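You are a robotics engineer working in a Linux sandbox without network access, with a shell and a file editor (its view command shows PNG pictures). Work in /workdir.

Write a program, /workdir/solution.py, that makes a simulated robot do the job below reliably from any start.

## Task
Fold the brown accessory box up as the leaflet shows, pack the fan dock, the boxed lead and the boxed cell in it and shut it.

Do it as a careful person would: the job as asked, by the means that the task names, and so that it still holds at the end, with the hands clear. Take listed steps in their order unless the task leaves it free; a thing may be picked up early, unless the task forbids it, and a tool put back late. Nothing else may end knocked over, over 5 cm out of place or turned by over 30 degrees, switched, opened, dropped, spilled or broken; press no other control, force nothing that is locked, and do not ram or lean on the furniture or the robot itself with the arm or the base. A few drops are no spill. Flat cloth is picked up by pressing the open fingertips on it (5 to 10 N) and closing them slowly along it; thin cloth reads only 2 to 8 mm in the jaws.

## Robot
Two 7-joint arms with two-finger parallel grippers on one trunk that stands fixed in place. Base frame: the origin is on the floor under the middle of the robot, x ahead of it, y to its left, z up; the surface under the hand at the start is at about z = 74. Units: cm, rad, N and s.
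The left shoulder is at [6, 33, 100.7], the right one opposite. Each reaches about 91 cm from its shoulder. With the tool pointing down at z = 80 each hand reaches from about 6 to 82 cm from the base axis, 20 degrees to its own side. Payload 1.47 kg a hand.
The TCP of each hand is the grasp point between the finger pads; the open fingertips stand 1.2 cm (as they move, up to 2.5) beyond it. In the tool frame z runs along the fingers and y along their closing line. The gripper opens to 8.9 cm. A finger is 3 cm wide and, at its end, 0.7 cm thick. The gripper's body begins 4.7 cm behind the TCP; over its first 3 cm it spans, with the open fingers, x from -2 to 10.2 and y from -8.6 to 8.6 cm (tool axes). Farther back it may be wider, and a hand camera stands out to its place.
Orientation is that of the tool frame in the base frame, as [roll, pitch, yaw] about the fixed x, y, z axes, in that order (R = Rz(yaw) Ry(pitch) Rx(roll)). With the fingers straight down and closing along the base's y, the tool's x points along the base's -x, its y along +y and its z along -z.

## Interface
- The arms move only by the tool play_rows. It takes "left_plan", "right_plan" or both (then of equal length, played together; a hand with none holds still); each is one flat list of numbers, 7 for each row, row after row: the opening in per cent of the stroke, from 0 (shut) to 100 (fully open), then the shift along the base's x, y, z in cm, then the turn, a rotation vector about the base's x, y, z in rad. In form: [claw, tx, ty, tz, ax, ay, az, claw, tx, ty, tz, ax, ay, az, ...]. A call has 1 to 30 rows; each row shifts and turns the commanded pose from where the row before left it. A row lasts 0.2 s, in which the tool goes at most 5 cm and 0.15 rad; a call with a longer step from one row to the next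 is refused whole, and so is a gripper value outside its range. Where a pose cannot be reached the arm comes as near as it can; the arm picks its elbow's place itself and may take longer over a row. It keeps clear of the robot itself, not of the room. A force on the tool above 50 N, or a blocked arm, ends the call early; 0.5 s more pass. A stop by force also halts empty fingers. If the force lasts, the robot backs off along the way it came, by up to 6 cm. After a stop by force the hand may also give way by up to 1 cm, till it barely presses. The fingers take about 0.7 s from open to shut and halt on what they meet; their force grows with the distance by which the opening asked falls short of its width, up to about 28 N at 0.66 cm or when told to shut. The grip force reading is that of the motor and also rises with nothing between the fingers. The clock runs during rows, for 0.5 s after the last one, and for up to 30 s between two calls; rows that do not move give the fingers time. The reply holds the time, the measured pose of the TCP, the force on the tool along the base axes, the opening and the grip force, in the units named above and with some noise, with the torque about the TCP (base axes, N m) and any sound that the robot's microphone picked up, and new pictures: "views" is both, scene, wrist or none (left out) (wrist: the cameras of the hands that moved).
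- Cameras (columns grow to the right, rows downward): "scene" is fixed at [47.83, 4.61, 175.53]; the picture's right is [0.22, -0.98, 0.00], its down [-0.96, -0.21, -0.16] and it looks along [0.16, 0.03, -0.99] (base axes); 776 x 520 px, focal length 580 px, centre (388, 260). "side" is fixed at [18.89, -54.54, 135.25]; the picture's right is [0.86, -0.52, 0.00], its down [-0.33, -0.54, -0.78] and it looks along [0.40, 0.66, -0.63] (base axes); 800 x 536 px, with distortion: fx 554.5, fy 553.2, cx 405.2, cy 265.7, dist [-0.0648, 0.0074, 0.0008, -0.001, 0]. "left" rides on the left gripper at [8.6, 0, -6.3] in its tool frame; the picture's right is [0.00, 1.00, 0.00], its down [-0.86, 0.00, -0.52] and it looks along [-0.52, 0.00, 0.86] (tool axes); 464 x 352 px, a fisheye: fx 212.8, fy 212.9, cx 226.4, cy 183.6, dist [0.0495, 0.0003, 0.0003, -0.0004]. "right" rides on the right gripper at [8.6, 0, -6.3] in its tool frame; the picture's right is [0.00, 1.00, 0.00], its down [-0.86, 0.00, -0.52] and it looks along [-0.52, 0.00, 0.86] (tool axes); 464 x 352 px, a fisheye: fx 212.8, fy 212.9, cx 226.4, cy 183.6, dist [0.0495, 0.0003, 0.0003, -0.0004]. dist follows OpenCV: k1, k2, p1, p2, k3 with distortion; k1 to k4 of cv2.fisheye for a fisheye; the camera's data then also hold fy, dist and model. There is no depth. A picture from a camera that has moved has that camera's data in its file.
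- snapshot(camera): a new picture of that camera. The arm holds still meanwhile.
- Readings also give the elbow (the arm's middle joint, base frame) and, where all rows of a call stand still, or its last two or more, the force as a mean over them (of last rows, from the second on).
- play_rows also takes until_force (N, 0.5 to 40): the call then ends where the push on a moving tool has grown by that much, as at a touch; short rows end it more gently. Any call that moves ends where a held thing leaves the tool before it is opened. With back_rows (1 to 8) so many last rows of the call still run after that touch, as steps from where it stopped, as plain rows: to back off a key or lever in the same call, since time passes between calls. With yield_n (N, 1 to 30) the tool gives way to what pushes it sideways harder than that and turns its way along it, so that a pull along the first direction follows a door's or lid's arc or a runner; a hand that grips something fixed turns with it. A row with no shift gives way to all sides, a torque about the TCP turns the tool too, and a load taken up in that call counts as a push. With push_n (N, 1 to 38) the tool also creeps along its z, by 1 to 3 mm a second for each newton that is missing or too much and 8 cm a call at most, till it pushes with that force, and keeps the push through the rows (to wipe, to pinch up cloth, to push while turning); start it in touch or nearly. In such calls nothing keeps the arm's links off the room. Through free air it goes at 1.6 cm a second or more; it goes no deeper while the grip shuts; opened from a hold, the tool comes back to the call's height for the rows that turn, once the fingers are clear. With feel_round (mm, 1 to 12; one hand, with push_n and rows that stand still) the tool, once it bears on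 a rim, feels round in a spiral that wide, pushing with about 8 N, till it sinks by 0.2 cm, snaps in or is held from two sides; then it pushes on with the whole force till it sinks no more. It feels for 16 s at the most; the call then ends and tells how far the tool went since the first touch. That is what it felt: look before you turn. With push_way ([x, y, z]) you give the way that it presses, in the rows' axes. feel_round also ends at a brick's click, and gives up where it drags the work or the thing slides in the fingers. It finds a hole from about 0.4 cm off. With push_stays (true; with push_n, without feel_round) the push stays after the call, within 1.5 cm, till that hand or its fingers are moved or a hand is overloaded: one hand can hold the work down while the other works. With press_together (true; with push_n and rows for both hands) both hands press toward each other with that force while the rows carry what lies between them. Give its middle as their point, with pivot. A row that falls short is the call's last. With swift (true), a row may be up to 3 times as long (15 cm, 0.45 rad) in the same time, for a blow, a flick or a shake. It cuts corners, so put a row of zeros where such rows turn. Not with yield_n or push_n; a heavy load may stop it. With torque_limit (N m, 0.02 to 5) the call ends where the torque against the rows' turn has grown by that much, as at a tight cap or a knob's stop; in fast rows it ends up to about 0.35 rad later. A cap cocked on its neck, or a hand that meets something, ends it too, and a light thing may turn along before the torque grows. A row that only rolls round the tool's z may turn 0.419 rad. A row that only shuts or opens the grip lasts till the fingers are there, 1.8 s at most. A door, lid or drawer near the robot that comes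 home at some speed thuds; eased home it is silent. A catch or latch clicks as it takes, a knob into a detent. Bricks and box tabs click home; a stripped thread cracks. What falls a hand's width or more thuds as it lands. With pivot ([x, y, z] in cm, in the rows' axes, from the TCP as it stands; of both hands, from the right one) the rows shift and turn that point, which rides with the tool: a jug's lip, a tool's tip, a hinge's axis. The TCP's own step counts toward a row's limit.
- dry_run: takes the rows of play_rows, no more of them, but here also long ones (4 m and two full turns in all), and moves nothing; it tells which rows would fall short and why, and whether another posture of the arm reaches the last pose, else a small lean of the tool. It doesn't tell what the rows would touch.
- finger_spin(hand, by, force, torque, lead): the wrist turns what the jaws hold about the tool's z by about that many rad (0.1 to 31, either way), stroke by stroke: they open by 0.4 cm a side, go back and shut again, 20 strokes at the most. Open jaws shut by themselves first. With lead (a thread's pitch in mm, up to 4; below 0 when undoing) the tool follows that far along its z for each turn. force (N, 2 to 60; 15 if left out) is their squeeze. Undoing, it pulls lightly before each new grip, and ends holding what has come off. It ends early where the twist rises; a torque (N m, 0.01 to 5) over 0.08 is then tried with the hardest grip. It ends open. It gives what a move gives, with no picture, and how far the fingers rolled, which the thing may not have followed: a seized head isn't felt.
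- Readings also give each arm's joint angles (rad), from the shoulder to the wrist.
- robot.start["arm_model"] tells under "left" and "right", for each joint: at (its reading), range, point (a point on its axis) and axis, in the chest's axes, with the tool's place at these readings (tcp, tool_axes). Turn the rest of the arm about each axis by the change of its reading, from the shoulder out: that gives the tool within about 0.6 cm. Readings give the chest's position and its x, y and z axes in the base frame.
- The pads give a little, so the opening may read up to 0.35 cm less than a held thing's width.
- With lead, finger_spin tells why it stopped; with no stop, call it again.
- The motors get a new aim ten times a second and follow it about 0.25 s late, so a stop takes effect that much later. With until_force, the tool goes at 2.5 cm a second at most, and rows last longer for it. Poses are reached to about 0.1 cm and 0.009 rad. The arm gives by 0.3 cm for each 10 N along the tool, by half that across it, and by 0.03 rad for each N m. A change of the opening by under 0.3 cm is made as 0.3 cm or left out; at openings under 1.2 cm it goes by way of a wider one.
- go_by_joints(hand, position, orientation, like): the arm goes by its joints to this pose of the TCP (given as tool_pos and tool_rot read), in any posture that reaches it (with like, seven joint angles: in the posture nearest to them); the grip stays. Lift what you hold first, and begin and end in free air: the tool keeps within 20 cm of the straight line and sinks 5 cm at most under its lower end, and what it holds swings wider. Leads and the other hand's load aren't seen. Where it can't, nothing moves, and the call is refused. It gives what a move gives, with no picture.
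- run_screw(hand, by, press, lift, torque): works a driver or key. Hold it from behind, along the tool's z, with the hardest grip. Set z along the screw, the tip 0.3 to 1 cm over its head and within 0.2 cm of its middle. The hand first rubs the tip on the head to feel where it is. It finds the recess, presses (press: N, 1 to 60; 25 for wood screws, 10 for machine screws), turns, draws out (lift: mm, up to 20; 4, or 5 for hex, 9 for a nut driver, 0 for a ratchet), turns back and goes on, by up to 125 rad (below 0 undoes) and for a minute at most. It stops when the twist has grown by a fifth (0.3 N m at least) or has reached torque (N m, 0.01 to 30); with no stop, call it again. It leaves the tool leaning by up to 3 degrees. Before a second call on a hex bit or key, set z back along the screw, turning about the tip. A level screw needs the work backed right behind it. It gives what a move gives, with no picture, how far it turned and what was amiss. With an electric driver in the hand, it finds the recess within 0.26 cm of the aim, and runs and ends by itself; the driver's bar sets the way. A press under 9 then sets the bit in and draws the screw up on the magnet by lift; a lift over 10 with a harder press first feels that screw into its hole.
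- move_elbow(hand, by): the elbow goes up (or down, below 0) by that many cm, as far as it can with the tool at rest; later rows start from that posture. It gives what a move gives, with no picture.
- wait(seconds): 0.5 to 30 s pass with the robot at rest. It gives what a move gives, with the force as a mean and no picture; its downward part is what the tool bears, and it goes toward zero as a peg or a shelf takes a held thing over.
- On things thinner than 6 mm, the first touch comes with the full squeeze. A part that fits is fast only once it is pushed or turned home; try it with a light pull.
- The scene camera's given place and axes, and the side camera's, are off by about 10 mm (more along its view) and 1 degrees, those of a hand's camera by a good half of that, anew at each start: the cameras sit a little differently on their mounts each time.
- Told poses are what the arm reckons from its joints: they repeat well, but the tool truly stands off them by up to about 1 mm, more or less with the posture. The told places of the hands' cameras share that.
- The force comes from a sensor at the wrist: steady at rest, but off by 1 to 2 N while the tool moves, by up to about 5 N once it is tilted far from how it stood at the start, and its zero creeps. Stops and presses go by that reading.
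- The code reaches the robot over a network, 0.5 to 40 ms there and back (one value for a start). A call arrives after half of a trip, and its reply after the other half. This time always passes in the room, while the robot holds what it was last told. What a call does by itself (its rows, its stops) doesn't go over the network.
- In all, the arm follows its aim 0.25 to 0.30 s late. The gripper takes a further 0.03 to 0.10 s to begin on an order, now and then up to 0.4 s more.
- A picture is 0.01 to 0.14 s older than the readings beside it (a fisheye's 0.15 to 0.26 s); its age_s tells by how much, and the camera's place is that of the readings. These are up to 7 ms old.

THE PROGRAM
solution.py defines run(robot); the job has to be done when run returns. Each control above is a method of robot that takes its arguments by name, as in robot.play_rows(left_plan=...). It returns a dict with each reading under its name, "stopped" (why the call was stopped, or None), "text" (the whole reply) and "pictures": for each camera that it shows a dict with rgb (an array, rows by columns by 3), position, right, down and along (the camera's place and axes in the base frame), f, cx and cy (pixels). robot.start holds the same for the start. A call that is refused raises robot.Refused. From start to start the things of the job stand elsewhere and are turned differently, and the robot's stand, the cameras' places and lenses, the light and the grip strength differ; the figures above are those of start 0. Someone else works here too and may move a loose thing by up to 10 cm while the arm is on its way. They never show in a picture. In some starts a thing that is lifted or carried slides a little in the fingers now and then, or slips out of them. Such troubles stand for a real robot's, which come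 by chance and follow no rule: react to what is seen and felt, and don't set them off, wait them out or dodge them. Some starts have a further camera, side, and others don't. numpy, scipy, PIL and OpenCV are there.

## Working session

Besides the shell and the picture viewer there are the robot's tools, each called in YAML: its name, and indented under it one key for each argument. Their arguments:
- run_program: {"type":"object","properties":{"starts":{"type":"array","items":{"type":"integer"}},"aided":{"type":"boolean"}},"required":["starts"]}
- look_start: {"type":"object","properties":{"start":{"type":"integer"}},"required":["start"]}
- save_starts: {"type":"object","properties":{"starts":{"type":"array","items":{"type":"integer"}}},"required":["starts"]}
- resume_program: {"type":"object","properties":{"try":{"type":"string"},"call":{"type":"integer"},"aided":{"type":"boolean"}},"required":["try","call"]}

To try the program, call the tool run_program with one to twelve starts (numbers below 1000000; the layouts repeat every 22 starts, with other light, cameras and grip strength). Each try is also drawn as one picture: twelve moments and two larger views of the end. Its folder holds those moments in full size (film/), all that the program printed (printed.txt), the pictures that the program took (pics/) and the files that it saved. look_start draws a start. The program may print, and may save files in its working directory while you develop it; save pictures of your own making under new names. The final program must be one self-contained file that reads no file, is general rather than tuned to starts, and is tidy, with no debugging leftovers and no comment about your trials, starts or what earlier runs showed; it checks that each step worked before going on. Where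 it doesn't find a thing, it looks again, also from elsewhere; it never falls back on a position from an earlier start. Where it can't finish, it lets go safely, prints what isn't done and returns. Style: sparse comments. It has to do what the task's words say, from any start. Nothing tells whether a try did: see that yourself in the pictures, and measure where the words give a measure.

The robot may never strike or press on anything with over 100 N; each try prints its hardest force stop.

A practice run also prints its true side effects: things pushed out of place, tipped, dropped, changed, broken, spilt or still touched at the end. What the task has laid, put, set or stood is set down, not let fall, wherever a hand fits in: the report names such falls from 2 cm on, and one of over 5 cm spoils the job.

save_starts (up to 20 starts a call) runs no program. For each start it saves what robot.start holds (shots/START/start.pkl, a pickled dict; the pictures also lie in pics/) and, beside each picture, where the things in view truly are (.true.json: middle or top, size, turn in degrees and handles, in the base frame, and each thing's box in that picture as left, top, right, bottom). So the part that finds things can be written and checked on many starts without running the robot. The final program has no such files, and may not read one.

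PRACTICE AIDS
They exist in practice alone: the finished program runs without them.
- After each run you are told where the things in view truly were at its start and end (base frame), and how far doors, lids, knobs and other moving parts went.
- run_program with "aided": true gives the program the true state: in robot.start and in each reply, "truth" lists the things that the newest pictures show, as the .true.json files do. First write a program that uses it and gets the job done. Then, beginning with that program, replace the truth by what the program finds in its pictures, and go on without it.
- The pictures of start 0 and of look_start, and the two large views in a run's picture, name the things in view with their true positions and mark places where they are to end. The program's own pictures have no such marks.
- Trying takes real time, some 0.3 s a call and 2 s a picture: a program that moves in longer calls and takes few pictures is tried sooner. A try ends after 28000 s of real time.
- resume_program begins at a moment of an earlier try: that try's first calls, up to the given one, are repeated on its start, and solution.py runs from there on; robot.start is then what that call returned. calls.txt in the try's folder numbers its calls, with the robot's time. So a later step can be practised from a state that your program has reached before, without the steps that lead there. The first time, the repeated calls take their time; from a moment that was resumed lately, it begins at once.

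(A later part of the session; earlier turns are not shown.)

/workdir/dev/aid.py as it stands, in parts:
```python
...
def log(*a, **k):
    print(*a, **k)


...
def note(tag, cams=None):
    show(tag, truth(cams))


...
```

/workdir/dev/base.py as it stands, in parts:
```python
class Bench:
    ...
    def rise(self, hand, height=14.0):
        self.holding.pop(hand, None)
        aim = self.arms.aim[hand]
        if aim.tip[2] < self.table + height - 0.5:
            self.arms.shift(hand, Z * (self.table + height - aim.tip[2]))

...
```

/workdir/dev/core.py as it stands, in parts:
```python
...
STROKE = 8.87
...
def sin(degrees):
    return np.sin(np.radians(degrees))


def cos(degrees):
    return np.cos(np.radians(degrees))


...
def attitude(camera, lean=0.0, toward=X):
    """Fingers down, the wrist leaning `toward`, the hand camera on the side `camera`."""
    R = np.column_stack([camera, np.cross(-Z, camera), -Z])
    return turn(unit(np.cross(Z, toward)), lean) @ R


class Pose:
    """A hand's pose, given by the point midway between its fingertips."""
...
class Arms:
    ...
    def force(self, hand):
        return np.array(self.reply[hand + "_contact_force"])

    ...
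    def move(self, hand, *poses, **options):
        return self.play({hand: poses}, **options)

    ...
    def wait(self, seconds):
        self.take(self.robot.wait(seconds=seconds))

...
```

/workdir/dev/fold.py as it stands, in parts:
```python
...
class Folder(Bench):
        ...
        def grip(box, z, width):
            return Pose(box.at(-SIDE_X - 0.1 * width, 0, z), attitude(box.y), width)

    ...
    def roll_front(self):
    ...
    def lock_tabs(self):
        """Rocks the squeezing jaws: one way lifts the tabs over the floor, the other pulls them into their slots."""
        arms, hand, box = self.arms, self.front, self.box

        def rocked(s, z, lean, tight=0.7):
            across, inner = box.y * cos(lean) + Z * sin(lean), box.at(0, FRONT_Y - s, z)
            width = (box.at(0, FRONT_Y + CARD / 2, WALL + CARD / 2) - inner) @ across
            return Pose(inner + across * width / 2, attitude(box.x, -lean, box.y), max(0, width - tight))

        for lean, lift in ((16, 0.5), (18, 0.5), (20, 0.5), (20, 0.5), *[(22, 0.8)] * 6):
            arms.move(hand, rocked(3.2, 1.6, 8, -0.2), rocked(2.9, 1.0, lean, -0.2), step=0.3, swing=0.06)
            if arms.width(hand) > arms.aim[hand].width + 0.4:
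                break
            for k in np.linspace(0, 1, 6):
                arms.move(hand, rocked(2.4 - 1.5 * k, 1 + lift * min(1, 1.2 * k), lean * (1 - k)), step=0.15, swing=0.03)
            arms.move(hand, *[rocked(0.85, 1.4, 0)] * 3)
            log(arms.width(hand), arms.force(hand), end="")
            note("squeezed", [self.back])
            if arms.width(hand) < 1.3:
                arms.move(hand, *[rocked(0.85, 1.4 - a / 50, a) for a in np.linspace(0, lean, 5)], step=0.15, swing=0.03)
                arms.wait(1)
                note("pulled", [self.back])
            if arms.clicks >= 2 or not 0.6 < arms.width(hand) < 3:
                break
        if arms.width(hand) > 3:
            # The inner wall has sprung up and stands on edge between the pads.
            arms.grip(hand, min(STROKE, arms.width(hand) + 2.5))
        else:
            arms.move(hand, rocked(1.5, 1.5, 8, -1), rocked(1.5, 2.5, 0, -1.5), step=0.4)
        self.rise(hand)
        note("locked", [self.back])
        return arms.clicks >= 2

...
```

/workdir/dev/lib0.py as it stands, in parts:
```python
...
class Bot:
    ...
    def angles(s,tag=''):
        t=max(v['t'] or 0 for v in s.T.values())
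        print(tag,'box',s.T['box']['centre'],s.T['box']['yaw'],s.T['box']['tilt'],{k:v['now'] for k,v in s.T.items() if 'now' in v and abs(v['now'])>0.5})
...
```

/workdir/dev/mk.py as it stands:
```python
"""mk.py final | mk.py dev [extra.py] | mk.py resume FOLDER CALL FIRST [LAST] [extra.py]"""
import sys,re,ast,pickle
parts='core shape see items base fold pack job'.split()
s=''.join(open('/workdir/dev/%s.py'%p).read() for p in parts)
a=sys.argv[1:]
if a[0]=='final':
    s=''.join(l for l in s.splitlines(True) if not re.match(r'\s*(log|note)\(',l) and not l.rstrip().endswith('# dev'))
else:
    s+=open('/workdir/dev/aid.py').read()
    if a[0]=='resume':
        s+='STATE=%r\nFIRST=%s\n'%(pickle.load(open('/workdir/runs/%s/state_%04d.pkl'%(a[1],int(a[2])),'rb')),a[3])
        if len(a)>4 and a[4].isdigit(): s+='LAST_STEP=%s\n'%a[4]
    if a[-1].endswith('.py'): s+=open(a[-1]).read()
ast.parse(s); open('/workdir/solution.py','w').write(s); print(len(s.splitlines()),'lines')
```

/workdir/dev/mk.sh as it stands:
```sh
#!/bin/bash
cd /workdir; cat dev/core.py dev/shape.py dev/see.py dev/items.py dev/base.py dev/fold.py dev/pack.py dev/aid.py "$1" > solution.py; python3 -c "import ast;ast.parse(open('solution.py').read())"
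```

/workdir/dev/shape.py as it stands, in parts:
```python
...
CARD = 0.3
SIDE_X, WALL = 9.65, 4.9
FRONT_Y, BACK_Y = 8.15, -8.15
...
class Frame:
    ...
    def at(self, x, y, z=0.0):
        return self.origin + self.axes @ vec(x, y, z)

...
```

```bash
cd /workdir && cat > tmp/x7.py <<'E'

OldJob = Job
class Job(OldJob):
    def steps(self):
        return [("roll", self.roll_front)]

    def lock_tabs(self):
        arms, hand, box = self.arms, self.front, self.box

        def rocked(s, z, lean, tight=0.7):
            across, inner = box.y * cos(lean) + Z * sin(lean), box.at(0, FRONT_Y - s, z)
            width = (box.at(0, FRONT_Y + CARD / 2, WALL + CARD / 2) - inner) @ across
            return Pose(inner + across * width / 2, attitude(box.x, -lean, box.y), max(0, width - tight))

        for lean in (16, 18, 20, 20, 20, 20):
            arms.move(hand, rocked(3.2, 1.6, 8, -0.2), rocked(2.9, 1.0, lean, -0.2), step=0.3, swing=0.06)
            log("   ", arms.width(hand), arms.force(hand), end="")
            note("open", [self.back])
            if arms.width(hand) > arms.aim[hand].width + 0.4:
                break
            for k in np.linspace(0, 1, 6):
                arms.move(hand, rocked(2.4 - 1.5 * k, 1 + 0.5 * min(1, 1.2 * k), lean * (1 - k)), step=0.15, swing=0.03)
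                if lean == 18:
                    log("   ", arms.width(hand), arms.force(hand), end="")
                    note("k", [self.back])
            arms.move(hand, *[rocked(0.85, 1.4, 0)] * 3)
            log(arms.width(hand), arms.force(hand), end="")
            note("squeezed", [self.back])
            if arms.width(hand) > 1.3:
                for a in (4, 8, 12):
                    base = rocked(0.85, 1.4 + 0.02 * a, 0)
                    arms.move(hand, Pose(base.tip, attitude(box.x, a, box.y), 0), step=0.15, swing=0.03)
                    log("   ", arms.width(hand), arms.force(hand), end="")
                    note("past", [self.back])
                arms.move(hand, *[rocked(0.85, 1.4, 0)] * 3, swing=0.05)
                log(arms.width(hand), arms.force(hand), end="")
                note("again", [self.back])
            if arms.width(hand) < 1.3:
                arms.move(hand, *[rocked(0.85, 1.4 - a / 50, a) for a in np.linspace(0, lean, 5)], step=0.15, swing=0.03)
                arms.wait(1)
                note("pulled", [self.back])
            if arms.clicks >= 2 or not 0.6 < arms.width(hand) < 3:
                break
        arms.move(hand, rocked(1.5, 1.5, 8, -1), rocked(1.5, 2.5, 0, -1.5), step=0.4)
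        self.rise(hand)
        note("locked", [self.back])
        return True
E
python3 dev/mk.py resume 092_start313 329 6 6 tmp/x7.py
```

```text
1804 lines
```

resume_program:
  try: "091_start313"
  call: 306
  aided: true

```text
start 313: the program ran to its end; ended at 599 s after 122 calls; force stops 0; side effects: ac box is still touched; picture: runs/100_start313/film.png
truly, at the start (base frame, cm): brown accessory box middle [59.8, -8.0, 74.1], turned -152.0 degrees; fan dock middle [72.7, 14.6, 75.0], turned 23.0 degrees; brown accessory box inside top [59.9, -8.2, 74.3], turned -152.0 degrees; boxed lead middle [61.1, 20.4, 74.9], turned 114.0 degrees; boxed cell middle [51.5, -32.1, 75.0], turned -154.0 degrees; brown accessory box right side middle [49.1, -13.7, 74.1], turned to 0.0 degrees (shut 90.0, open 0.0); brown accessory box inner wall middle [52.3, 6.2, 74.1], turned to -0.0 degrees (shut 90.0, open 0.0); brown accessory box right back ear middle [54.1, -23.0, 74.1], turned to 0.0 degrees (shut 90.0, open 0.0); brown accessory box wall top middle [53.6, 3.8, 74.1], turned to -0.0 degrees (shut 90.0, open 0.0); brown accessory box right front ear middle [44.1, -4.2, 74.1], turned to -0.0 degrees (shut 90.0, open 0.0); brown accessory box front wall middle [54.9, 1.4, 74.1], turned to -0.0 degrees (shut 90.0, open 0.0); brown accessory box right lid wing middle [59.8, -31.8, 74.1], turned to 0.0 degrees (shut 90.0, open 0.0); brown accessory box back wall middle [64.8, -17.4, 74.1], turned to -0.0 degrees (shut 90.0, open 0.0); brown accessory box left front ear middle [65.5, 7.1, 74.1], turned to -0.0 degrees (shut 90.0, open 0.0); brown accessory box lid middle [69.5, -26.4, 74.1], turned to 0.0 degrees (shut 90.0, open 0.0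)
truly, at the end (base frame, cm): brown accessory box middle [54.3, 6.1, 74.1], turned -180.0 degrees; fan dock middle [72.7, 25.9, 75.0], turned 23.0 degrees; brown accessory box inside top [54.3, 6.0, 74.3], turned -180.0 degrees; boxed lead middle [66.1, 34.1, 74.9], turned 113.0 degrees; boxed cell middle [51.0, -41.9, 75.0], turned -155.0 degrees; brown accessory box back wall middle [54.4, -4.5, 74.2], turned to 0.4 degrees (shut 90.0, open 0.0); brown accessory box right back ear middle [47.4, -1.6, 76.6], turned to 91.3 degrees (shut 90.0, open 0.0); brown accessory box left back ear middle [61.3, -1.4, 76.6], turned to 94.9 degrees (shut 90.0, open 0.0); brown accessory box right side middle [44.6, 6.1, 76.6], turned to 88.8 degrees (shut 90.0, open 0.0); brown accessory box left side middle [64.0, 6.2, 76.6], turned to 88.8 degrees (shut 90.0, open 0.0); brown accessory box wall top middle [54.3, 14.0, 79.1], turned to 80.3 degrees (shut 90.0, open 0.0); brown accessory box inner wall middle [54.3, 13.6, 76.8], turned to 98.8 degrees (shut 90.0, open 0.0); brown accessory box front wall middle [54.3, 14.3, 76.6], turned to 89.5 degrees (shut 90.0, open 0.0); brown accessory box right front ear middle [47.5, 14.0, 76.7], turned to 89.6 degrees (shut 90.0, open 0.0); brown accessory box left front ear middle [61.1, 14.0, 76.7], turned to 89.6 degrees (shut 90.0, open 0.0); brown accessory box lid middle [54.4, -14.6, 74.2], turned to -0.4 degrees (shut 90.0, open 0.0)
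truly, parts that move: brown accessory box right side turns from 90 (shut) to 0 (open) degrees: 0 at the start, 0 to 91.6 on the way, 88.8 at the end; brown accessory box inner wall turns from 90 (shut) to 0 (open) degrees: -0 at the start, -0.5 to 108.4 on the way, 98.8 at the end; brown accessory box right back ear turns from 90 (shut) to 0 (open) degrees: 0 at the start, 0 to 91.4 on the way, 91.3 at the end; brown accessory box wall top turns from 90 (shut) to 0 (open) degrees: -0 at the start, -0 to 99 on the way, 80.3 at the end; brown accessory box right front ear turns from 90 (shut) to 0 (open) degrees: -0 at the start, -0 to 109 on the way, 89.6 at the end; brown accessory box front wall turns from 90 (shut) to 0 (open) degrees: -0 at the start, -0 to 92.1 on the way, 89.5 at the end; brown accessory box right lid wing turns from 90 (shut) to 0 (open) degrees: 0 at the start, 0 to 0 on the way, 0 at the end; brown accessory box back wall turns from 90 (shut) to 0 (open) degrees: -0 at the start, -0 to 0.4 on the way, 0.4 at the end
The box is folded, packed and shut.
```

```bash
cd /workdir && cut -c1-200 runs/100_start313/log.txt | tail -n +10 | head -60
```

```text
2.93 [-0.9  5.2 10.3] [rolled #28]  nFE=92 fFE=93 WT=99 IW=39
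    4.16 [-1.8  2.1  6.6] [open #30]  IW=46
2.0 [-1.3  0.6 10.7] [squeezed #38] 54.3 6.1 -180 t0 nFE=90 fFE=90 FW=89 WT=97 IW=62
    2.0 [-1.4 -1.2  9.6] [past #40]  
    2.0 [ 0.9 -2.1  6.5] [past #42]  
    1.96 [ 1.1 -1.9  6.4] [past #44]  
1.96 [-3.6  1.2 13.1] [again #46]  
    4.35 [0.9 1.7 2.1] [open #48]  nS=90 fS=90 IW=52
    3.32 [-2.7  3.6  6.7] [k #50]  FW=90 IW=60
    3.0 [-2.6  2.4  7.8] [k #52]  
    2.65 [-4.   2.2  9.9] [k #54]  
    2.39 [-2.1  0.8  9.3] [k #56]  
    2.2 [-2.2 -1.2  8.2] [k #58]  
    2.0 [-3.2 -1.7  9.1] [k #60]  FW=89 IW=64
2.0 [-3.5 -0.8 12.1] [squeezed #62]  
    2.0 [-3.1 -2.9  9. ] [past #64]  
    2.0 [-2.  -3.5  6.2] [past #66]  
    2.0 [-1.5 -3.7  6.2] [past #68]  WT=95
1.96 [-4.  -0.7 11.8] [again #70]  
    4.52 [-1.4 -0.3  1. ] [open #72]  IW=52
1.92 [-2.5 -3.   8.5] [squeezed #80]  WT=92 IW=69
    1.92 [-2.4 -3.4  8.1] [past #82]  
    1.76 [-1.7 -3.5  8.3] [past #84]  WT=86 IW=78
    1.68 [ 0.4 -5.   4.6] [past #86]  WT=82 IW=85
1.64 [-4.6 -1.2 10.8] [again #88]  
    4.4 [-1.2  1.9  1.5] [open #90]  WT=84 IW=66
1.48 [-2.5  0.3  7.5] [squeezed #98]  nS=88 fS=88 WT=76 IW=94
    1.16 [-3.5  0.3  9.6] [past #100]  WT=70 IW=106
    1.25 [-1.9 -1.4  7.8] [past #102]  
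    1.44 [-0.3 -3.2  5.5] [past #104]  IW=102
1.32 [-1.6  0.3  7.5] [again #106]  WT=72
    4.44 [ 0.5 -0.4  0.4] [open #108]  WT=78 IW=73
0.92 [-2.5  0.8  8.8] [squeezed #116]  WT=73 IW=108
NOTE 117 play_rows ['heard: click, click']
 [pulled #119]  FW=90 WT=80 IW=100
 [locked #122]  
The box is folded, packed and shut.
```

```bash
cd /workdir && python3 - <<'E'
s=open('tmp/x7.py').read()
s=s.replace("1.4 + 0.02 * a","1.4 + 0.07 * a").replace("if lean == 18:","if lean == 99:")
s=s.replace('''                arms.move(hand, *[rocked(0.85, 1.4, 0)] * 3, swing=0.05)
                log(arms.width(hand), arms.force(hand), end="")
                note("again", [self.back])
''','')
open('tmp/x7.py','w').write(s)
E
python3 dev/mk.py resume 092_start313 329 6 6 tmp/x7.py
```

```text
1801 lines
```

resume_program:
  try: "091_start313"
  call: 306
  aided: true

```text
start 313: the program ran to its end; ended at 559 s after 77 calls; force stops 0; side effects: ac box is still touched; picture: runs/101_start313/film.png
truly, at the start (base frame, cm): brown accessory box middle [59.8, -8.0, 74.1], turned -152.0 degrees; fan dock middle [72.7, 14.6, 75.0], turned 23.0 degrees; brown accessory box inside top [59.9, -8.2, 74.3], turned -152.0 degrees; boxed lead middle [61.1, 20.4, 74.9], turned 114.0 degrees; boxed cell middle [51.5, -32.1, 75.0], turned -154.0 degrees; brown accessory box right side middle [49.1, -13.7, 74.1], turned to 0.0 degrees (shut 90.0, open 0.0); brown accessory box inner wall middle [52.3, 6.2, 74.1], turned to -0.0 degrees (shut 90.0, open 0.0); brown accessory box right back ear middle [54.1, -23.0, 74.1], turned to 0.0 degrees (shut 90.0, open 0.0); brown accessory box wall top middle [53.6, 3.8, 74.1], turned to -0.0 degrees (shut 90.0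, open 0.0); brown accessory box right front ear middle [44.1, -4.2, 74.1], turned to -0.0 degrees (shut 90.0, open 0.0); brown accessory box front wall middle [54.9, 1.4, 74.1], turned to -0.0 degrees (shut 90.0, open 0.0); brown accessory box right lid wing middle [59.8, -31.8, 74.1], turned to 0.0 degrees (shut 90.0, open 0.0); brown accessory box back wall middle [64.8, -17.4, 74.1], turned to -0.0 degrees (shut 90.0, open 0.0); brown accessory box left front ear middle [65.5, 7.1, 74.1], turned to -0.0 degrees (shut 90.0, open 0.0); brown accessory box lid middle [69.5, -26.4, 74.1], turned to 0.0 degrees (shut 90.0, open 0.0)
truly, at the end (base frame, cm): brown accessory box middle [54.3, 6.1, 74.1], turned -180.0 degrees; fan dock middle [72.7, 25.9, 75.0], turned 23.0 degrees; brown accessory box inside top [54.3, 5.9, 74.3], turned -180.0 degrees; boxed lead middle [66.1, 34.1, 74.9], turned 113.0 degrees; boxed cell middle [51.0, -41.9, 75.0], turned -155.0 degrees; brown accessory box back wall middle [54.4, -4.5, 74.2], turned to 0.4 degrees (shut 90.0, open 0.0); brown accessory box right back ear middle [47.4, -1.7, 76.6], turned to 91.3 degrees (shut 90.0, open 0.0); brown accessory box left back ear middle [61.3, -1.4, 76.6], turned to 95.0 degrees (shut 90.0, open 0.0); brown accessory box right side middle [44.6, 6.0, 76.6], turned to 88.8 degrees (shut 90.0, open 0.0); brown accessory box left side middle [64.0, 6.2, 76.6], turned to 88.8 degrees (shut 90.0, open 0.0); brown accessory box wall top middle [54.2, 13.9, 79.1], turned to 80.1 degrees (shut 90.0, open 0.0); brown accessory box inner wall middle [54.2, 13.6, 76.8], turned to 99.0 degrees (shut 90.0, open 0.0); brown accessory box front wall middle [54.2, 14.3, 76.6], turned to 89.5 degrees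 (shut 90.0, open 0.0); brown accessory box right front ear middle [47.5, 13.9, 76.7], turned to 89.6 degrees (shut 90.0, open 0.0); brown accessory box left front ear middle [61.0, 14.0, 76.7], turned to 89.6 degrees (shut 90.0, open 0.0); brown accessory box lid middle [54.5, -14.6, 74.2], turned to -0.4 degrees (shut 90.0, open 0.0)
truly, parts that move: brown accessory box right side turns from 90 (shut) to 0 (open) degrees: 0 at the start, 0 to 91.6 on the way, 88.8 at the end; brown accessory box inner wall turns from 90 (shut) to 0 (open) degrees: -0 at the start, -0.5 to 109.4 on the way, 99 at the end; brown accessory box right back ear turns from 90 (shut) to 0 (open) degrees: 0 at the start, 0 to 91.4 on the way, 91.3 at the end; brown accessory box wall top turns from 90 (shut) to 0 (open) degrees: -0 at the start, -0 to 99.2 on the way, 80.1 at the end; brown accessory box right front ear turns from 90 (shut) to 0 (open) degrees: -0 at the start, -0 to 106.2 on the way, 89.6 at the end; brown accessory box front wall turns from 90 (shut) to 0 (open) degrees: -0 at the start, -0 to 92.1 on the way, 89.5 at the end; brown accessory box right lid wing turns from 90 (shut) to 0 (open) degrees: 0 at the start, 0 to 0 on the way, 0 at the end; brown accessory box back wall turns from 90 (shut) to 0 (open) degrees: -0 at the start, -0 to 0.4 on the way, 0.4 at the end
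The box is folded, packed and shut.
```

```bash
cd /workdir && cut -c1-200 runs/101_start313/log.txt | tail -n +10 | head -60
```

```text
2.93 [-2.2  7.4 11.1] [rolled #29] 54.3 6.1 -179 t0 IW=40
    4.2 [-1.4  2.9  6.6] [open #31]  nFE=91 fFE=91 IW=46
2.04 [-3.  1. 11.] [squeezed #39] 54.3 6.1 -180 t0 FW=89 IW=62
    2.04 [-0.9 -1.8  5.6] [past #41]  
    2.0 [ 0.9 -1.6  2.7] [past #43]  WT=97
    1.96 [ 2.8 -3.6 -0.4] [past #45]  
    4.61 [1.2 1.  1.2] [open #47]  IW=50
1.68 [-5.8  0.9  9.9] [squeezed #55]  nS=88 fS=88 WT=80 IW=88
    1.44 [-2.2  1.8  6.4] [past #57]  WT=74 IW=98
    1.27 [ 0.7 -1.7  1.2] [past #59]  WT=71 IW=103
    1.48 [ 4.1 -3.9 -3.5] [past #61]  IW=101
    4.52 [1.7 2.  0.7] [open #63]  
0.97 [-1.1  4.8  7.1] [squeezed #71]  IW=109
NOTE 72 play_rows ['heard: click, click']
 [pulled #74]  FW=90 WT=80 IW=101
 [locked #77]  IW=99
The box is folded, packed and shut.
```

```bash
cd /workdir && python3 - <<'E'
s=open('dev/fold.py').read()
old=s[s.index("        for lean, lift in ((16, 0.5)"):s.index("        if arms.width(hand) > 3:\n")]
new='''        for lean in (16, 18, 20, 20, 20, 20, 20, 20):
            arms.move(hand, rocked(3.2, 1.6, 8, -0.2), rocked(2.9, 1.0, lean, -0.2), step=0.3, swing=0.06)
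            log("   open", arms.width(hand), end=" ")
            if arms.width(hand) > arms.aim[hand].width + 0.6:
                break
            for k in np.linspace(0, 1, 6):
                arms.move(hand, rocked(2.4 - 1.5 * k, 1 + 0.5 * min(1, 1.2 * k), lean * (1 - k)), step=0.15, swing=0.03)
            arms.move(hand, *[rocked(0.85, 1.4, 0)] * 3)
            log(arms.width(hand), arms.force(hand), end="")
            note("squeezed", [self.back])
            if arms.width(hand) < 1.3:
                arms.move(hand, *[rocked(0.85, 1.4 - a / 50, a) for a in np.linspace(0, lean, 5)], step=0.15, swing=0.03)
                arms.wait(1)
                note("pulled", [self.back])
            elif arms.width(hand) < 3:
                arms.move(hand, Pose(rocked(0.85, 2.2, 0).tip, attitude(box.x, 11, box.y)), step=0.1, swing=0.03)
                arms.wait(1)
                log("   ", arms.width(hand), arms.force(hand), end="")
                note("lifted", [self.back])
            if arms.clicks >= 2 or not 0.6 < arms.width(hand) < 3:
                break
'''
s=s.replace(old,new)
open('dev/fold.py','w').write(s)
E
cat > tmp/x6.py <<'E'

OldJob = Job
class Job(OldJob):
    def steps(self):
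        def go():
            arms, hand = self.arms, self.front
            arms.grip(hand, min(STROKE, arms.width(hand) + 2.5))
            note("opened", [self.back])
            self.rise(hand)
            note("risen", [self.back])
            self.angles.update({"front wall": 55, "wall top": 75, "inner wall": 30})
            self.roll_front()
        return [("roll", go)]
E
python3 dev/mk.py resume 092_start313 329 6 6 tmp/x6.py
```

```text
1776 lines
```

resume_program:
  try: "091_start313"
  call: 392
  aided: true

```text
start 313: the program ran to its end; ended at 691 s after 66 calls; force stops 0; side effects: ac box is still touched; picture: runs/102_start313/film.png
truly, at the start (base frame, cm): brown accessory box middle [59.8, -8.0, 74.1], turned -152.0 degrees; fan dock middle [72.7, 14.6, 75.0], turned 23.0 degrees; brown accessory box inside top [59.9, -8.2, 74.3], turned -152.0 degrees; boxed lead middle [61.1, 20.4, 74.9], turned 114.0 degrees; boxed cell middle [51.5, -32.1, 75.0], turned -154.0 degrees; brown accessory box right side middle [49.1, -13.7, 74.1], turned to 0.0 degrees (shut 90.0, open 0.0); brown accessory box inner wall middle [52.3, 6.2, 74.1], turned to -0.0 degrees (shut 90.0, open 0.0); brown accessory box right back ear middle [54.1, -23.0, 74.1], turned to 0.0 degrees (shut 90.0, open 0.0); brown accessory box wall top middle [53.6, 3.8, 74.1], turned to -0.0 degrees (shut 90.0, open 0.0); brown accessory box right front ear middle [44.1, -4.2, 74.1], turned to -0.0 degrees (shut 90.0, open 0.0); brown accessory box front wall middle [54.9, 1.4, 74.1], turned to -0.0 degrees (shut 90.0, open 0.0); brown accessory box right lid wing middle [59.8, -31.8, 74.1], turned to 0.0 degrees (shut 90.0, open 0.0); brown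 accessory box back wall middle [64.8, -17.4, 74.1], turned to -0.0 degrees (shut 90.0, open 0.0); brown accessory box left front ear middle [65.5, 7.1, 74.1], turned to -0.0 degrees (shut 90.0, open 0.0); brown accessory box lid middle [69.5, -26.4, 74.1], turned to 0.0 degrees (shut 90.0, open 0.0)
truly, at the end (base frame, cm): brown accessory box middle [54.4, 6.1, 74.1], turned -180.0 degrees; fan dock middle [72.7, 25.9, 75.0], turned 23.0 degrees; brown accessory box inside top [54.4, 5.9, 74.3], turned -180.0 degrees; boxed lead middle [66.1, 34.1, 74.9], turned 113.0 degrees; boxed cell middle [51.0, -41.9, 75.0], turned -155.0 degrees; brown accessory box back wall middle [54.4, -4.5, 74.2], turned to 0.4 degrees (shut 90.0, open 0.0); brown accessory box right back ear middle [47.5, -1.7, 76.6], turned to 91.2 degrees (shut 90.0, open 0.0); brown accessory box left back ear middle [61.4, -1.5, 76.6], turned to 94.9 degrees (shut 90.0, open 0.0); brown accessory box right side middle [44.7, 6.1, 76.6], turned to 88.8 degrees (shut 90.0, open 0.0); brown accessory box left side middle [64.1, 6.1, 76.6], turned to 88.8 degrees (shut 90.0, open 0.0); brown accessory box wall top middle [54.4, 13.9, 79.1], turned to 80.2 degrees (shut 90.0, open 0.0); brown accessory box inner wall middle [54.4, 13.6, 76.8], turned to 98.8 degrees (shut 90.0, open 0.0); brown accessory box front wall middle [54.4, 14.3, 76.6], turned to 89.5 degrees (shut 90.0, open 0.0); brown accessory box right front ear middle [47.6, 13.9, 76.7], turned to 89.6 degrees (shut 90.0, open 0.0); brown accessory box left front ear middle [61.1, 13.9, 76.7], turned to 89.6 degrees (shut 90.0, open 0.0); brown accessory box lid middle [54.4, -14.6, 74.2], turned to -0.4 degrees (shut 90.0, open 0.0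)
truly, parts that move: brown accessory box right side turns from 90 (shut) to 0 (open) degrees: 0 at the start, 0 to 90.2 on the way, 88.8 at the end; brown accessory box inner wall turns from 90 (shut) to 0 (open) degrees: -0 at the start, -0 to 109.8 on the way, 98.8 at the end; brown accessory box right back ear turns from 90 (shut) to 0 (open) degrees: 0 at the start, 0 to 91.3 on the way, 91.2 at the end; brown accessory box wall top turns from 90 (shut) to 0 (open) degrees: -0 at the start, -0 to 96.4 on the way, 80.2 at the end; brown accessory box right front ear turns from 90 (shut) to 0 (open) degrees: -0 at the start, -0 to 102.1 on the way, 89.6 at the end; brown accessory box front wall turns from 90 (shut) to 0 (open) degrees: -0 at the start, -0 to 91.1 on the way, 89.5 at the end; brown accessory box right lid wing turns from 90 (shut) to 0 (open) degrees: 0 at the start, 0 to 0 on the way, 0 at the end; brown accessory box back wall turns from 90 (shut) to 0 (open) degrees: -0 at the start, -0 to 0.4 on the way, 0.4 at the end
The box is folded, packed and shut.
```

```bash
cd /workdir && cut -c1-200 runs/102_start313/log.txt | head -60
```

```text
== roll
 [opened #2] 54.4 6.1 -180 t0 nS=84 fS=84 nFE=86 fFE=86 nBE=91 fBE=95 FW=67 WT=67 IW=36
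 [risen #4]  nS=80 fS=80 nFE=80 fFE=79 FW=52
   located 0.85 err [ 0.25 -0.1 ] 0.0 NBE 104/91 FW 54/52 WT 71/66 [look #10]  
 [backed #13]  nFE=102 fFE=104 FW=87 WT=53 IW=33
5.68 [-2.1  2.4  0.9] [rolled #15]  nS=82 fS=82 nFE=97 fFE=100 FW=90
4.8 [-1.   2.9 -1.4] [rolled #17]  nFE=95 fFE=98
4.35 [-0.2  2.9 -0.3] [rolled #19]  nFE=97 IW=37
4.07 [-2.1  5.3  5.4] [rolled #21]  fS=84 WT=50 IW=52
3.88 [-1.6  5.   5.3] [rolled #23]  nS=86 nFE=95 fFE=95 WT=60 IW=54
3.44 [-0.8  4.5  5. ] [rolled #25]  nS=88 fS=88 WT=74
2.84 [-0.5  5.2  5.7] [rolled #27]  nS=89 fS=89 nFE=93 fFE=93 WT=89
   open 4.12 1.92 [-3.9 -1.5 10.6] [squeezed #36]  nFE=90 fFE=90 IW=73
    1.81 [ 3.5 -3.1 -3.9] [lifted #39]  IW=75
   open 4.48 1.68 [-3.4  1.1  8.8] [squeezed #48]  WT=82 IW=84
    1.36 [ 1.3 -1.3  0.5] [lifted #51]  WT=72 IW=101
   open 4.48 0.97 [-1.8  4.8  7.3] [squeezed #60]  IW=109
NOTE 61 play_rows ['heard: click, click']
 [pulled #63]  WT=80 IW=101
 [locked #66]  IW=99
The box is folded, packed and shut.
```

```bash
cd /workdir && cat > tmp/x6.py <<'E'

OldJob = Job
class Job(OldJob):
    def steps(self):
        def go():
            self.angles.update({"front wall": 55, "wall top": 75, "inner wall": 30})
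            self.holding = {}
            self.roll_front()
        return [("roll", go)]
E
python3 dev/mk.py resume 092_start313 329 6 6 tmp/x6.py
```

```text
1772 lines
```

resume_program:
  try: "091_start313"
  call: 492
  aided: true

```text
start 313: the program ran to its end; ended at 928 s after 126 calls; force stops 0; side effects: ac box is still touched; picture: runs/103_start313/film.png
truly, at the start (base frame, cm): brown accessory box middle [59.8, -8.0, 74.1], turned -152.0 degrees; fan dock middle [72.7, 14.6, 75.0], turned 23.0 degrees; brown accessory box inside top [59.9, -8.2, 74.3], turned -152.0 degrees; boxed lead middle [61.1, 20.4, 74.9], turned 114.0 degrees; boxed cell middle [51.5, -32.1, 75.0], turned -154.0 degrees; brown accessory box right side middle [49.1, -13.7, 74.1], turned to 0.0 degrees (shut 90.0, open 0.0); brown accessory box inner wall middle [52.3, 6.2, 74.1], turned to -0.0 degrees (shut 90.0, open 0.0); brown accessory box right back ear middle [54.1, -23.0, 74.1], turned to 0.0 degrees (shut 90.0, open 0.0); brown accessory box wall top middle [53.6, 3.8, 74.1], turned to -0.0 degrees (shut 90.0, open 0.0); brown accessory box right front ear middle [44.1, -4.2, 74.1], turned to -0.0 degrees (shut 90.0, open 0.0); brown accessory box front wall middle [54.9, 1.4, 74.1], turned to -0.0 degrees (shut 90.0, open 0.0); brown accessory box right lid wing middle [59.8, -31.8, 74.1], turned to 0.0 degrees (shut 90.0, open 0.0); brown accessory box back wall middle [64.8, -17.4, 74.1], turned to -0.0 degrees (shut 90.0, open 0.0); brown accessory box left front ear middle [65.5, 7.1, 74.1], turned to -0.0 degrees (shut 90.0, open 0.0); brown accessory box lid middle [69.5, -26.4, 74.1], turned to 0.0 degrees (shut 90.0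, open 0.0)
truly, at the end (base frame, cm): brown accessory box middle [54.7, 6.0, 74.1], turned -179.0 degrees; fan dock middle [72.7, 25.9, 75.0], turned 23.0 degrees; brown accessory box inside top [54.7, 5.8, 74.3], turned -179.0 degrees; boxed lead middle [69.0, 36.1, 74.9], turned 113.0 degrees; boxed cell middle [51.0, -41.9, 75.0], turned -155.0 degrees; brown accessory box back wall middle [54.9, -4.6, 74.4], turned to 5.9 degrees (shut 90.0, open 0.0); brown accessory box left back ear middle [61.8, -1.5, 76.6], turned to 93.4 degrees (shut 90.0, open 0.0); brown accessory box right back ear middle [47.9, -2.0, 76.6], turned to 89.9 degrees (shut 90.0, open 0.0); brown accessory box left side middle [64.4, 6.2, 76.6], turned to 88.8 degrees (shut 90.0, open 0.0); brown accessory box right side middle [45.0, 5.8, 76.6], turned to 88.8 degrees (shut 90.0, open 0.0); brown accessory box wall top middle [54.5, 13.8, 79.1], turned to 79.8 degrees (shut 90.0, open 0.0); brown accessory box inner wall middle [54.5, 13.5, 76.8], turned to 99.3 degrees (shut 90.0, open 0.0); brown accessory box front wall middle [54.5, 14.2, 76.6], turned to 89.5 degrees (shut 90.0, open 0.0); brown accessory box left front ear middle [61.3, 14.0, 76.7], turned to 89.6 degrees (shut 90.0, open 0.0); brown accessory box right front ear middle [47.7, 13.7, 76.7], turned to 89.6 degrees (shut 90.0, open 0.0); brown accessory box lid middle [55.1, -14.5, 76.4], turned to 7.4 degrees (shut 90.0, open 0.0)
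truly, parts that move: brown accessory box right side turns from 90 (shut) to 0 (open) degrees: 0 at the start, 0 to 88.8 on the way, 88.8 at the end; brown accessory box inner wall turns from 90 (shut) to 0 (open) degrees: -0 at the start, -0 to 117.9 on the way, 99.3 at the end; brown accessory box right back ear turns from 90 (shut) to 0 (open) degrees: 0 at the start, 0 to 90 on the way, 89.9 at the end; brown accessory box wall top turns from 90 (shut) to 0 (open) degrees: -0 at the start, -0 to 79.8 on the way, 79.8 at the end; brown accessory box right front ear turns from 90 (shut) to 0 (open) degrees: -0 at the start, -0 to 110.9 on the way, 89.6 at the end; brown accessory box front wall turns from 90 (shut) to 0 (open) degrees: -0 at the start, -0.3 to 94 on the way, 89.5 at the end; brown accessory box right lid wing turns from 90 (shut) to 0 (open) degrees: 0 at the start, 0 to 0 on the way, 0 at the end; brown accessory box back wall turns from 90 (shut) to 0 (open) degrees: -0 at the start, -0 to 5.9 on the way, 5.9 at the end
The box is folded, packed and shut.
```

```bash
cd /workdir && cut -c1-200 runs/103_start313/log.txt | head -50
```

```text
== roll
   pressed [-13.9  -8.7  34.9] 1.909   hold [-3.2 -1.8 35.3] [ 0.13 -3.37  0.89]
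   located 0.71 err [ 0.53 -0.16] 0.5 NBE 105/90 [look #13] 54.4 6.2 -179 t0 nS=79 fS=79 nFE=75 fFE=79 nBE=90 fBE=94 FW=19 WT=57 IW=44 BW=6 LID=7
   located 0.73 err [ 0.45 -0.39] 0.8 NBE 105/90 FW 23/19 WT 51/57 [look #19]  
0.32 [-1.6  6.3  1.4] [clamped #23]  FW=15 WT=54 IW=22
0.32 [-1.3  2.7 -6. ] [bent #26] 54.4 6.2 -179 t1 nS=75 fS=76 nFE=87 fFE=88 FW=83 WT=21 IW=0
 [free #31] 54.4 6.2 -179 t0 nFE=75 fFE=79 FW=41 WT=40 IW=15
   located 0.73 err [ 0.51 -0.56] 0.9 NBE 106/90 FW 39/41 WT 21/40 IW 37/15 [look #37]  
1.2 [-2.5  4.2  3.6] [clamped #41]  FW=17 WT=79 IW=30
0.71 [ -2.3 -14.8  15.7] [bent #44] 54.5 6.3 -179 t0 FW=-0 WT=29 IW=118
 [free #49]  FW=13 WT=47 IW=68
   located 0.73 err [ 0.36 -0.08] 0.3 NBE 105/90 FW 10/13 WT 73/47 IW 40/68 [look #55]  
0.43 [-0.7  2.8  0.4] [clamped #59]  FW=6 WT=40 IW=47
0.56 [-1.1  3.  -0.9] [bent #62] 54.5 6.2 -179 t0 nFE=84 fFE=84 FW=73 WT=26 IW=13
 [free #67]  nFE=75 fFE=79 FW=32 WT=40 IW=32
   located 0.75 err [ 0.47 -0.49] 1.0 NBE 105/90 FW 30/32 WT 25/40 IW 45/32 [look #73]  
 [backed #76]  nFE=108 fFE=107 FW=93 WT=37
5.73 [-2.9  4.7  0.8] [rolled #78]  fFE=109
4.91 [-1.1  3.2 -1.6] [rolled #80]  
4.68 [-5.2  6.8 10. ] [rolled #82]  nS=77 WT=26 IW=54
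4.35 [-6.   7.3 14.1] [rolled #87]  nS=81 fS=81 nFE=111 WT=32 IW=58
4.16 [-8.1  9.5 19.7] [rolled #92] 54.6 6.1 -179 t0 nS=85 fS=85 nFE=109 IW=68
3.49 [-1.6  9.3  7.7] [rolled #97]  nS=88 fS=88 nFE=94 fFE=94 FW=91 WT=62 IW=66
2.93 [-0.3  8.4  7.5] [rolled #99]  nFE=93 WT=76
   open 4.2 1.27 [-6.2  7.3 13.4] [squeezed #108]  nFE=91 fFE=91 WT=69 IW=105
 [pulled #111] 54.6 6.0 -179 t0 
   open 4.52 0.97 [-7.3  7.2  7.5] [squeezed #120] 54.7 6.0 -179 t0 WT=73 IW=107
NOTE 121 play_rows ['heard: click, click']
 [pulled #123]  WT=79 IW=101
 [locked #126]  IW=99
The box is folded, packed and shut.
```

```bash
cd /workdir && python3 - <<'E'
s=open('dev/fold.py').read()
s=s.replace("        for lean in (16, 18, 20, 20, 20, 20, 20, 20):","        for lean in (16, 18, *[20] * 6):")
open('dev/fold.py','w').write(s)
E
python3 dev/mk.py final && cp solution.py dev/final_104.py && diff dev/final_090.py solution.py; python3 -m pyflakes solution.py 2>&1 | head
```

```text
1543 lines
1011a1012
>         bent = False
1021c1022
<             elif top < 36:
---
>             elif top < 36 and not bent:
1022a1024
>                 bent = True
1024c1026
<                 self.arms.clicks = 0
---
>                 self.arms.clicks, bent = 0, False
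1028c1030
<                 self.angles.update({"front wall": 60, "wall top": 75, "inner wall": 45})
---
>                 self.angles.update({"front wall": 55, "wall top": 75, "inner wall": 30})
1058c1060
<         for lean in (16, 18, 20, 20, 20, 20):
---
>         for lean in (16, 18, *[20] * 6):
1059a1062,1063
>             if arms.width(hand) > arms.aim[hand].width + 0.6:
>                 break
1065a1070,1072
>             elif arms.width(hand) < 3:
>                 arms.move(hand, Pose(rocked(0.85, 2.2, 0).tip, attitude(box.x, 11, box.y)), step=0.1, swing=0.03)
>                 arms.wait(1)
1068c1075,1079
<         arms.move(hand, rocked(1.5, 1.5, 8, -1), rocked(1.5, 2.5, 0, -1.5), step=0.4)
---
>         if arms.width(hand) > 3:
>             # The inner wall has sprung up and stands on edge between the pads.
>             arms.grip(hand, min(STROKE, arms.width(hand) + 2.5))
>         else:
>             arms.move(hand, rocked(1.5, 1.5, 8, -1), rocked(1.5, 2.5, 0, -1.5), step=0.4)
python3.13: No module named pyflakes
```

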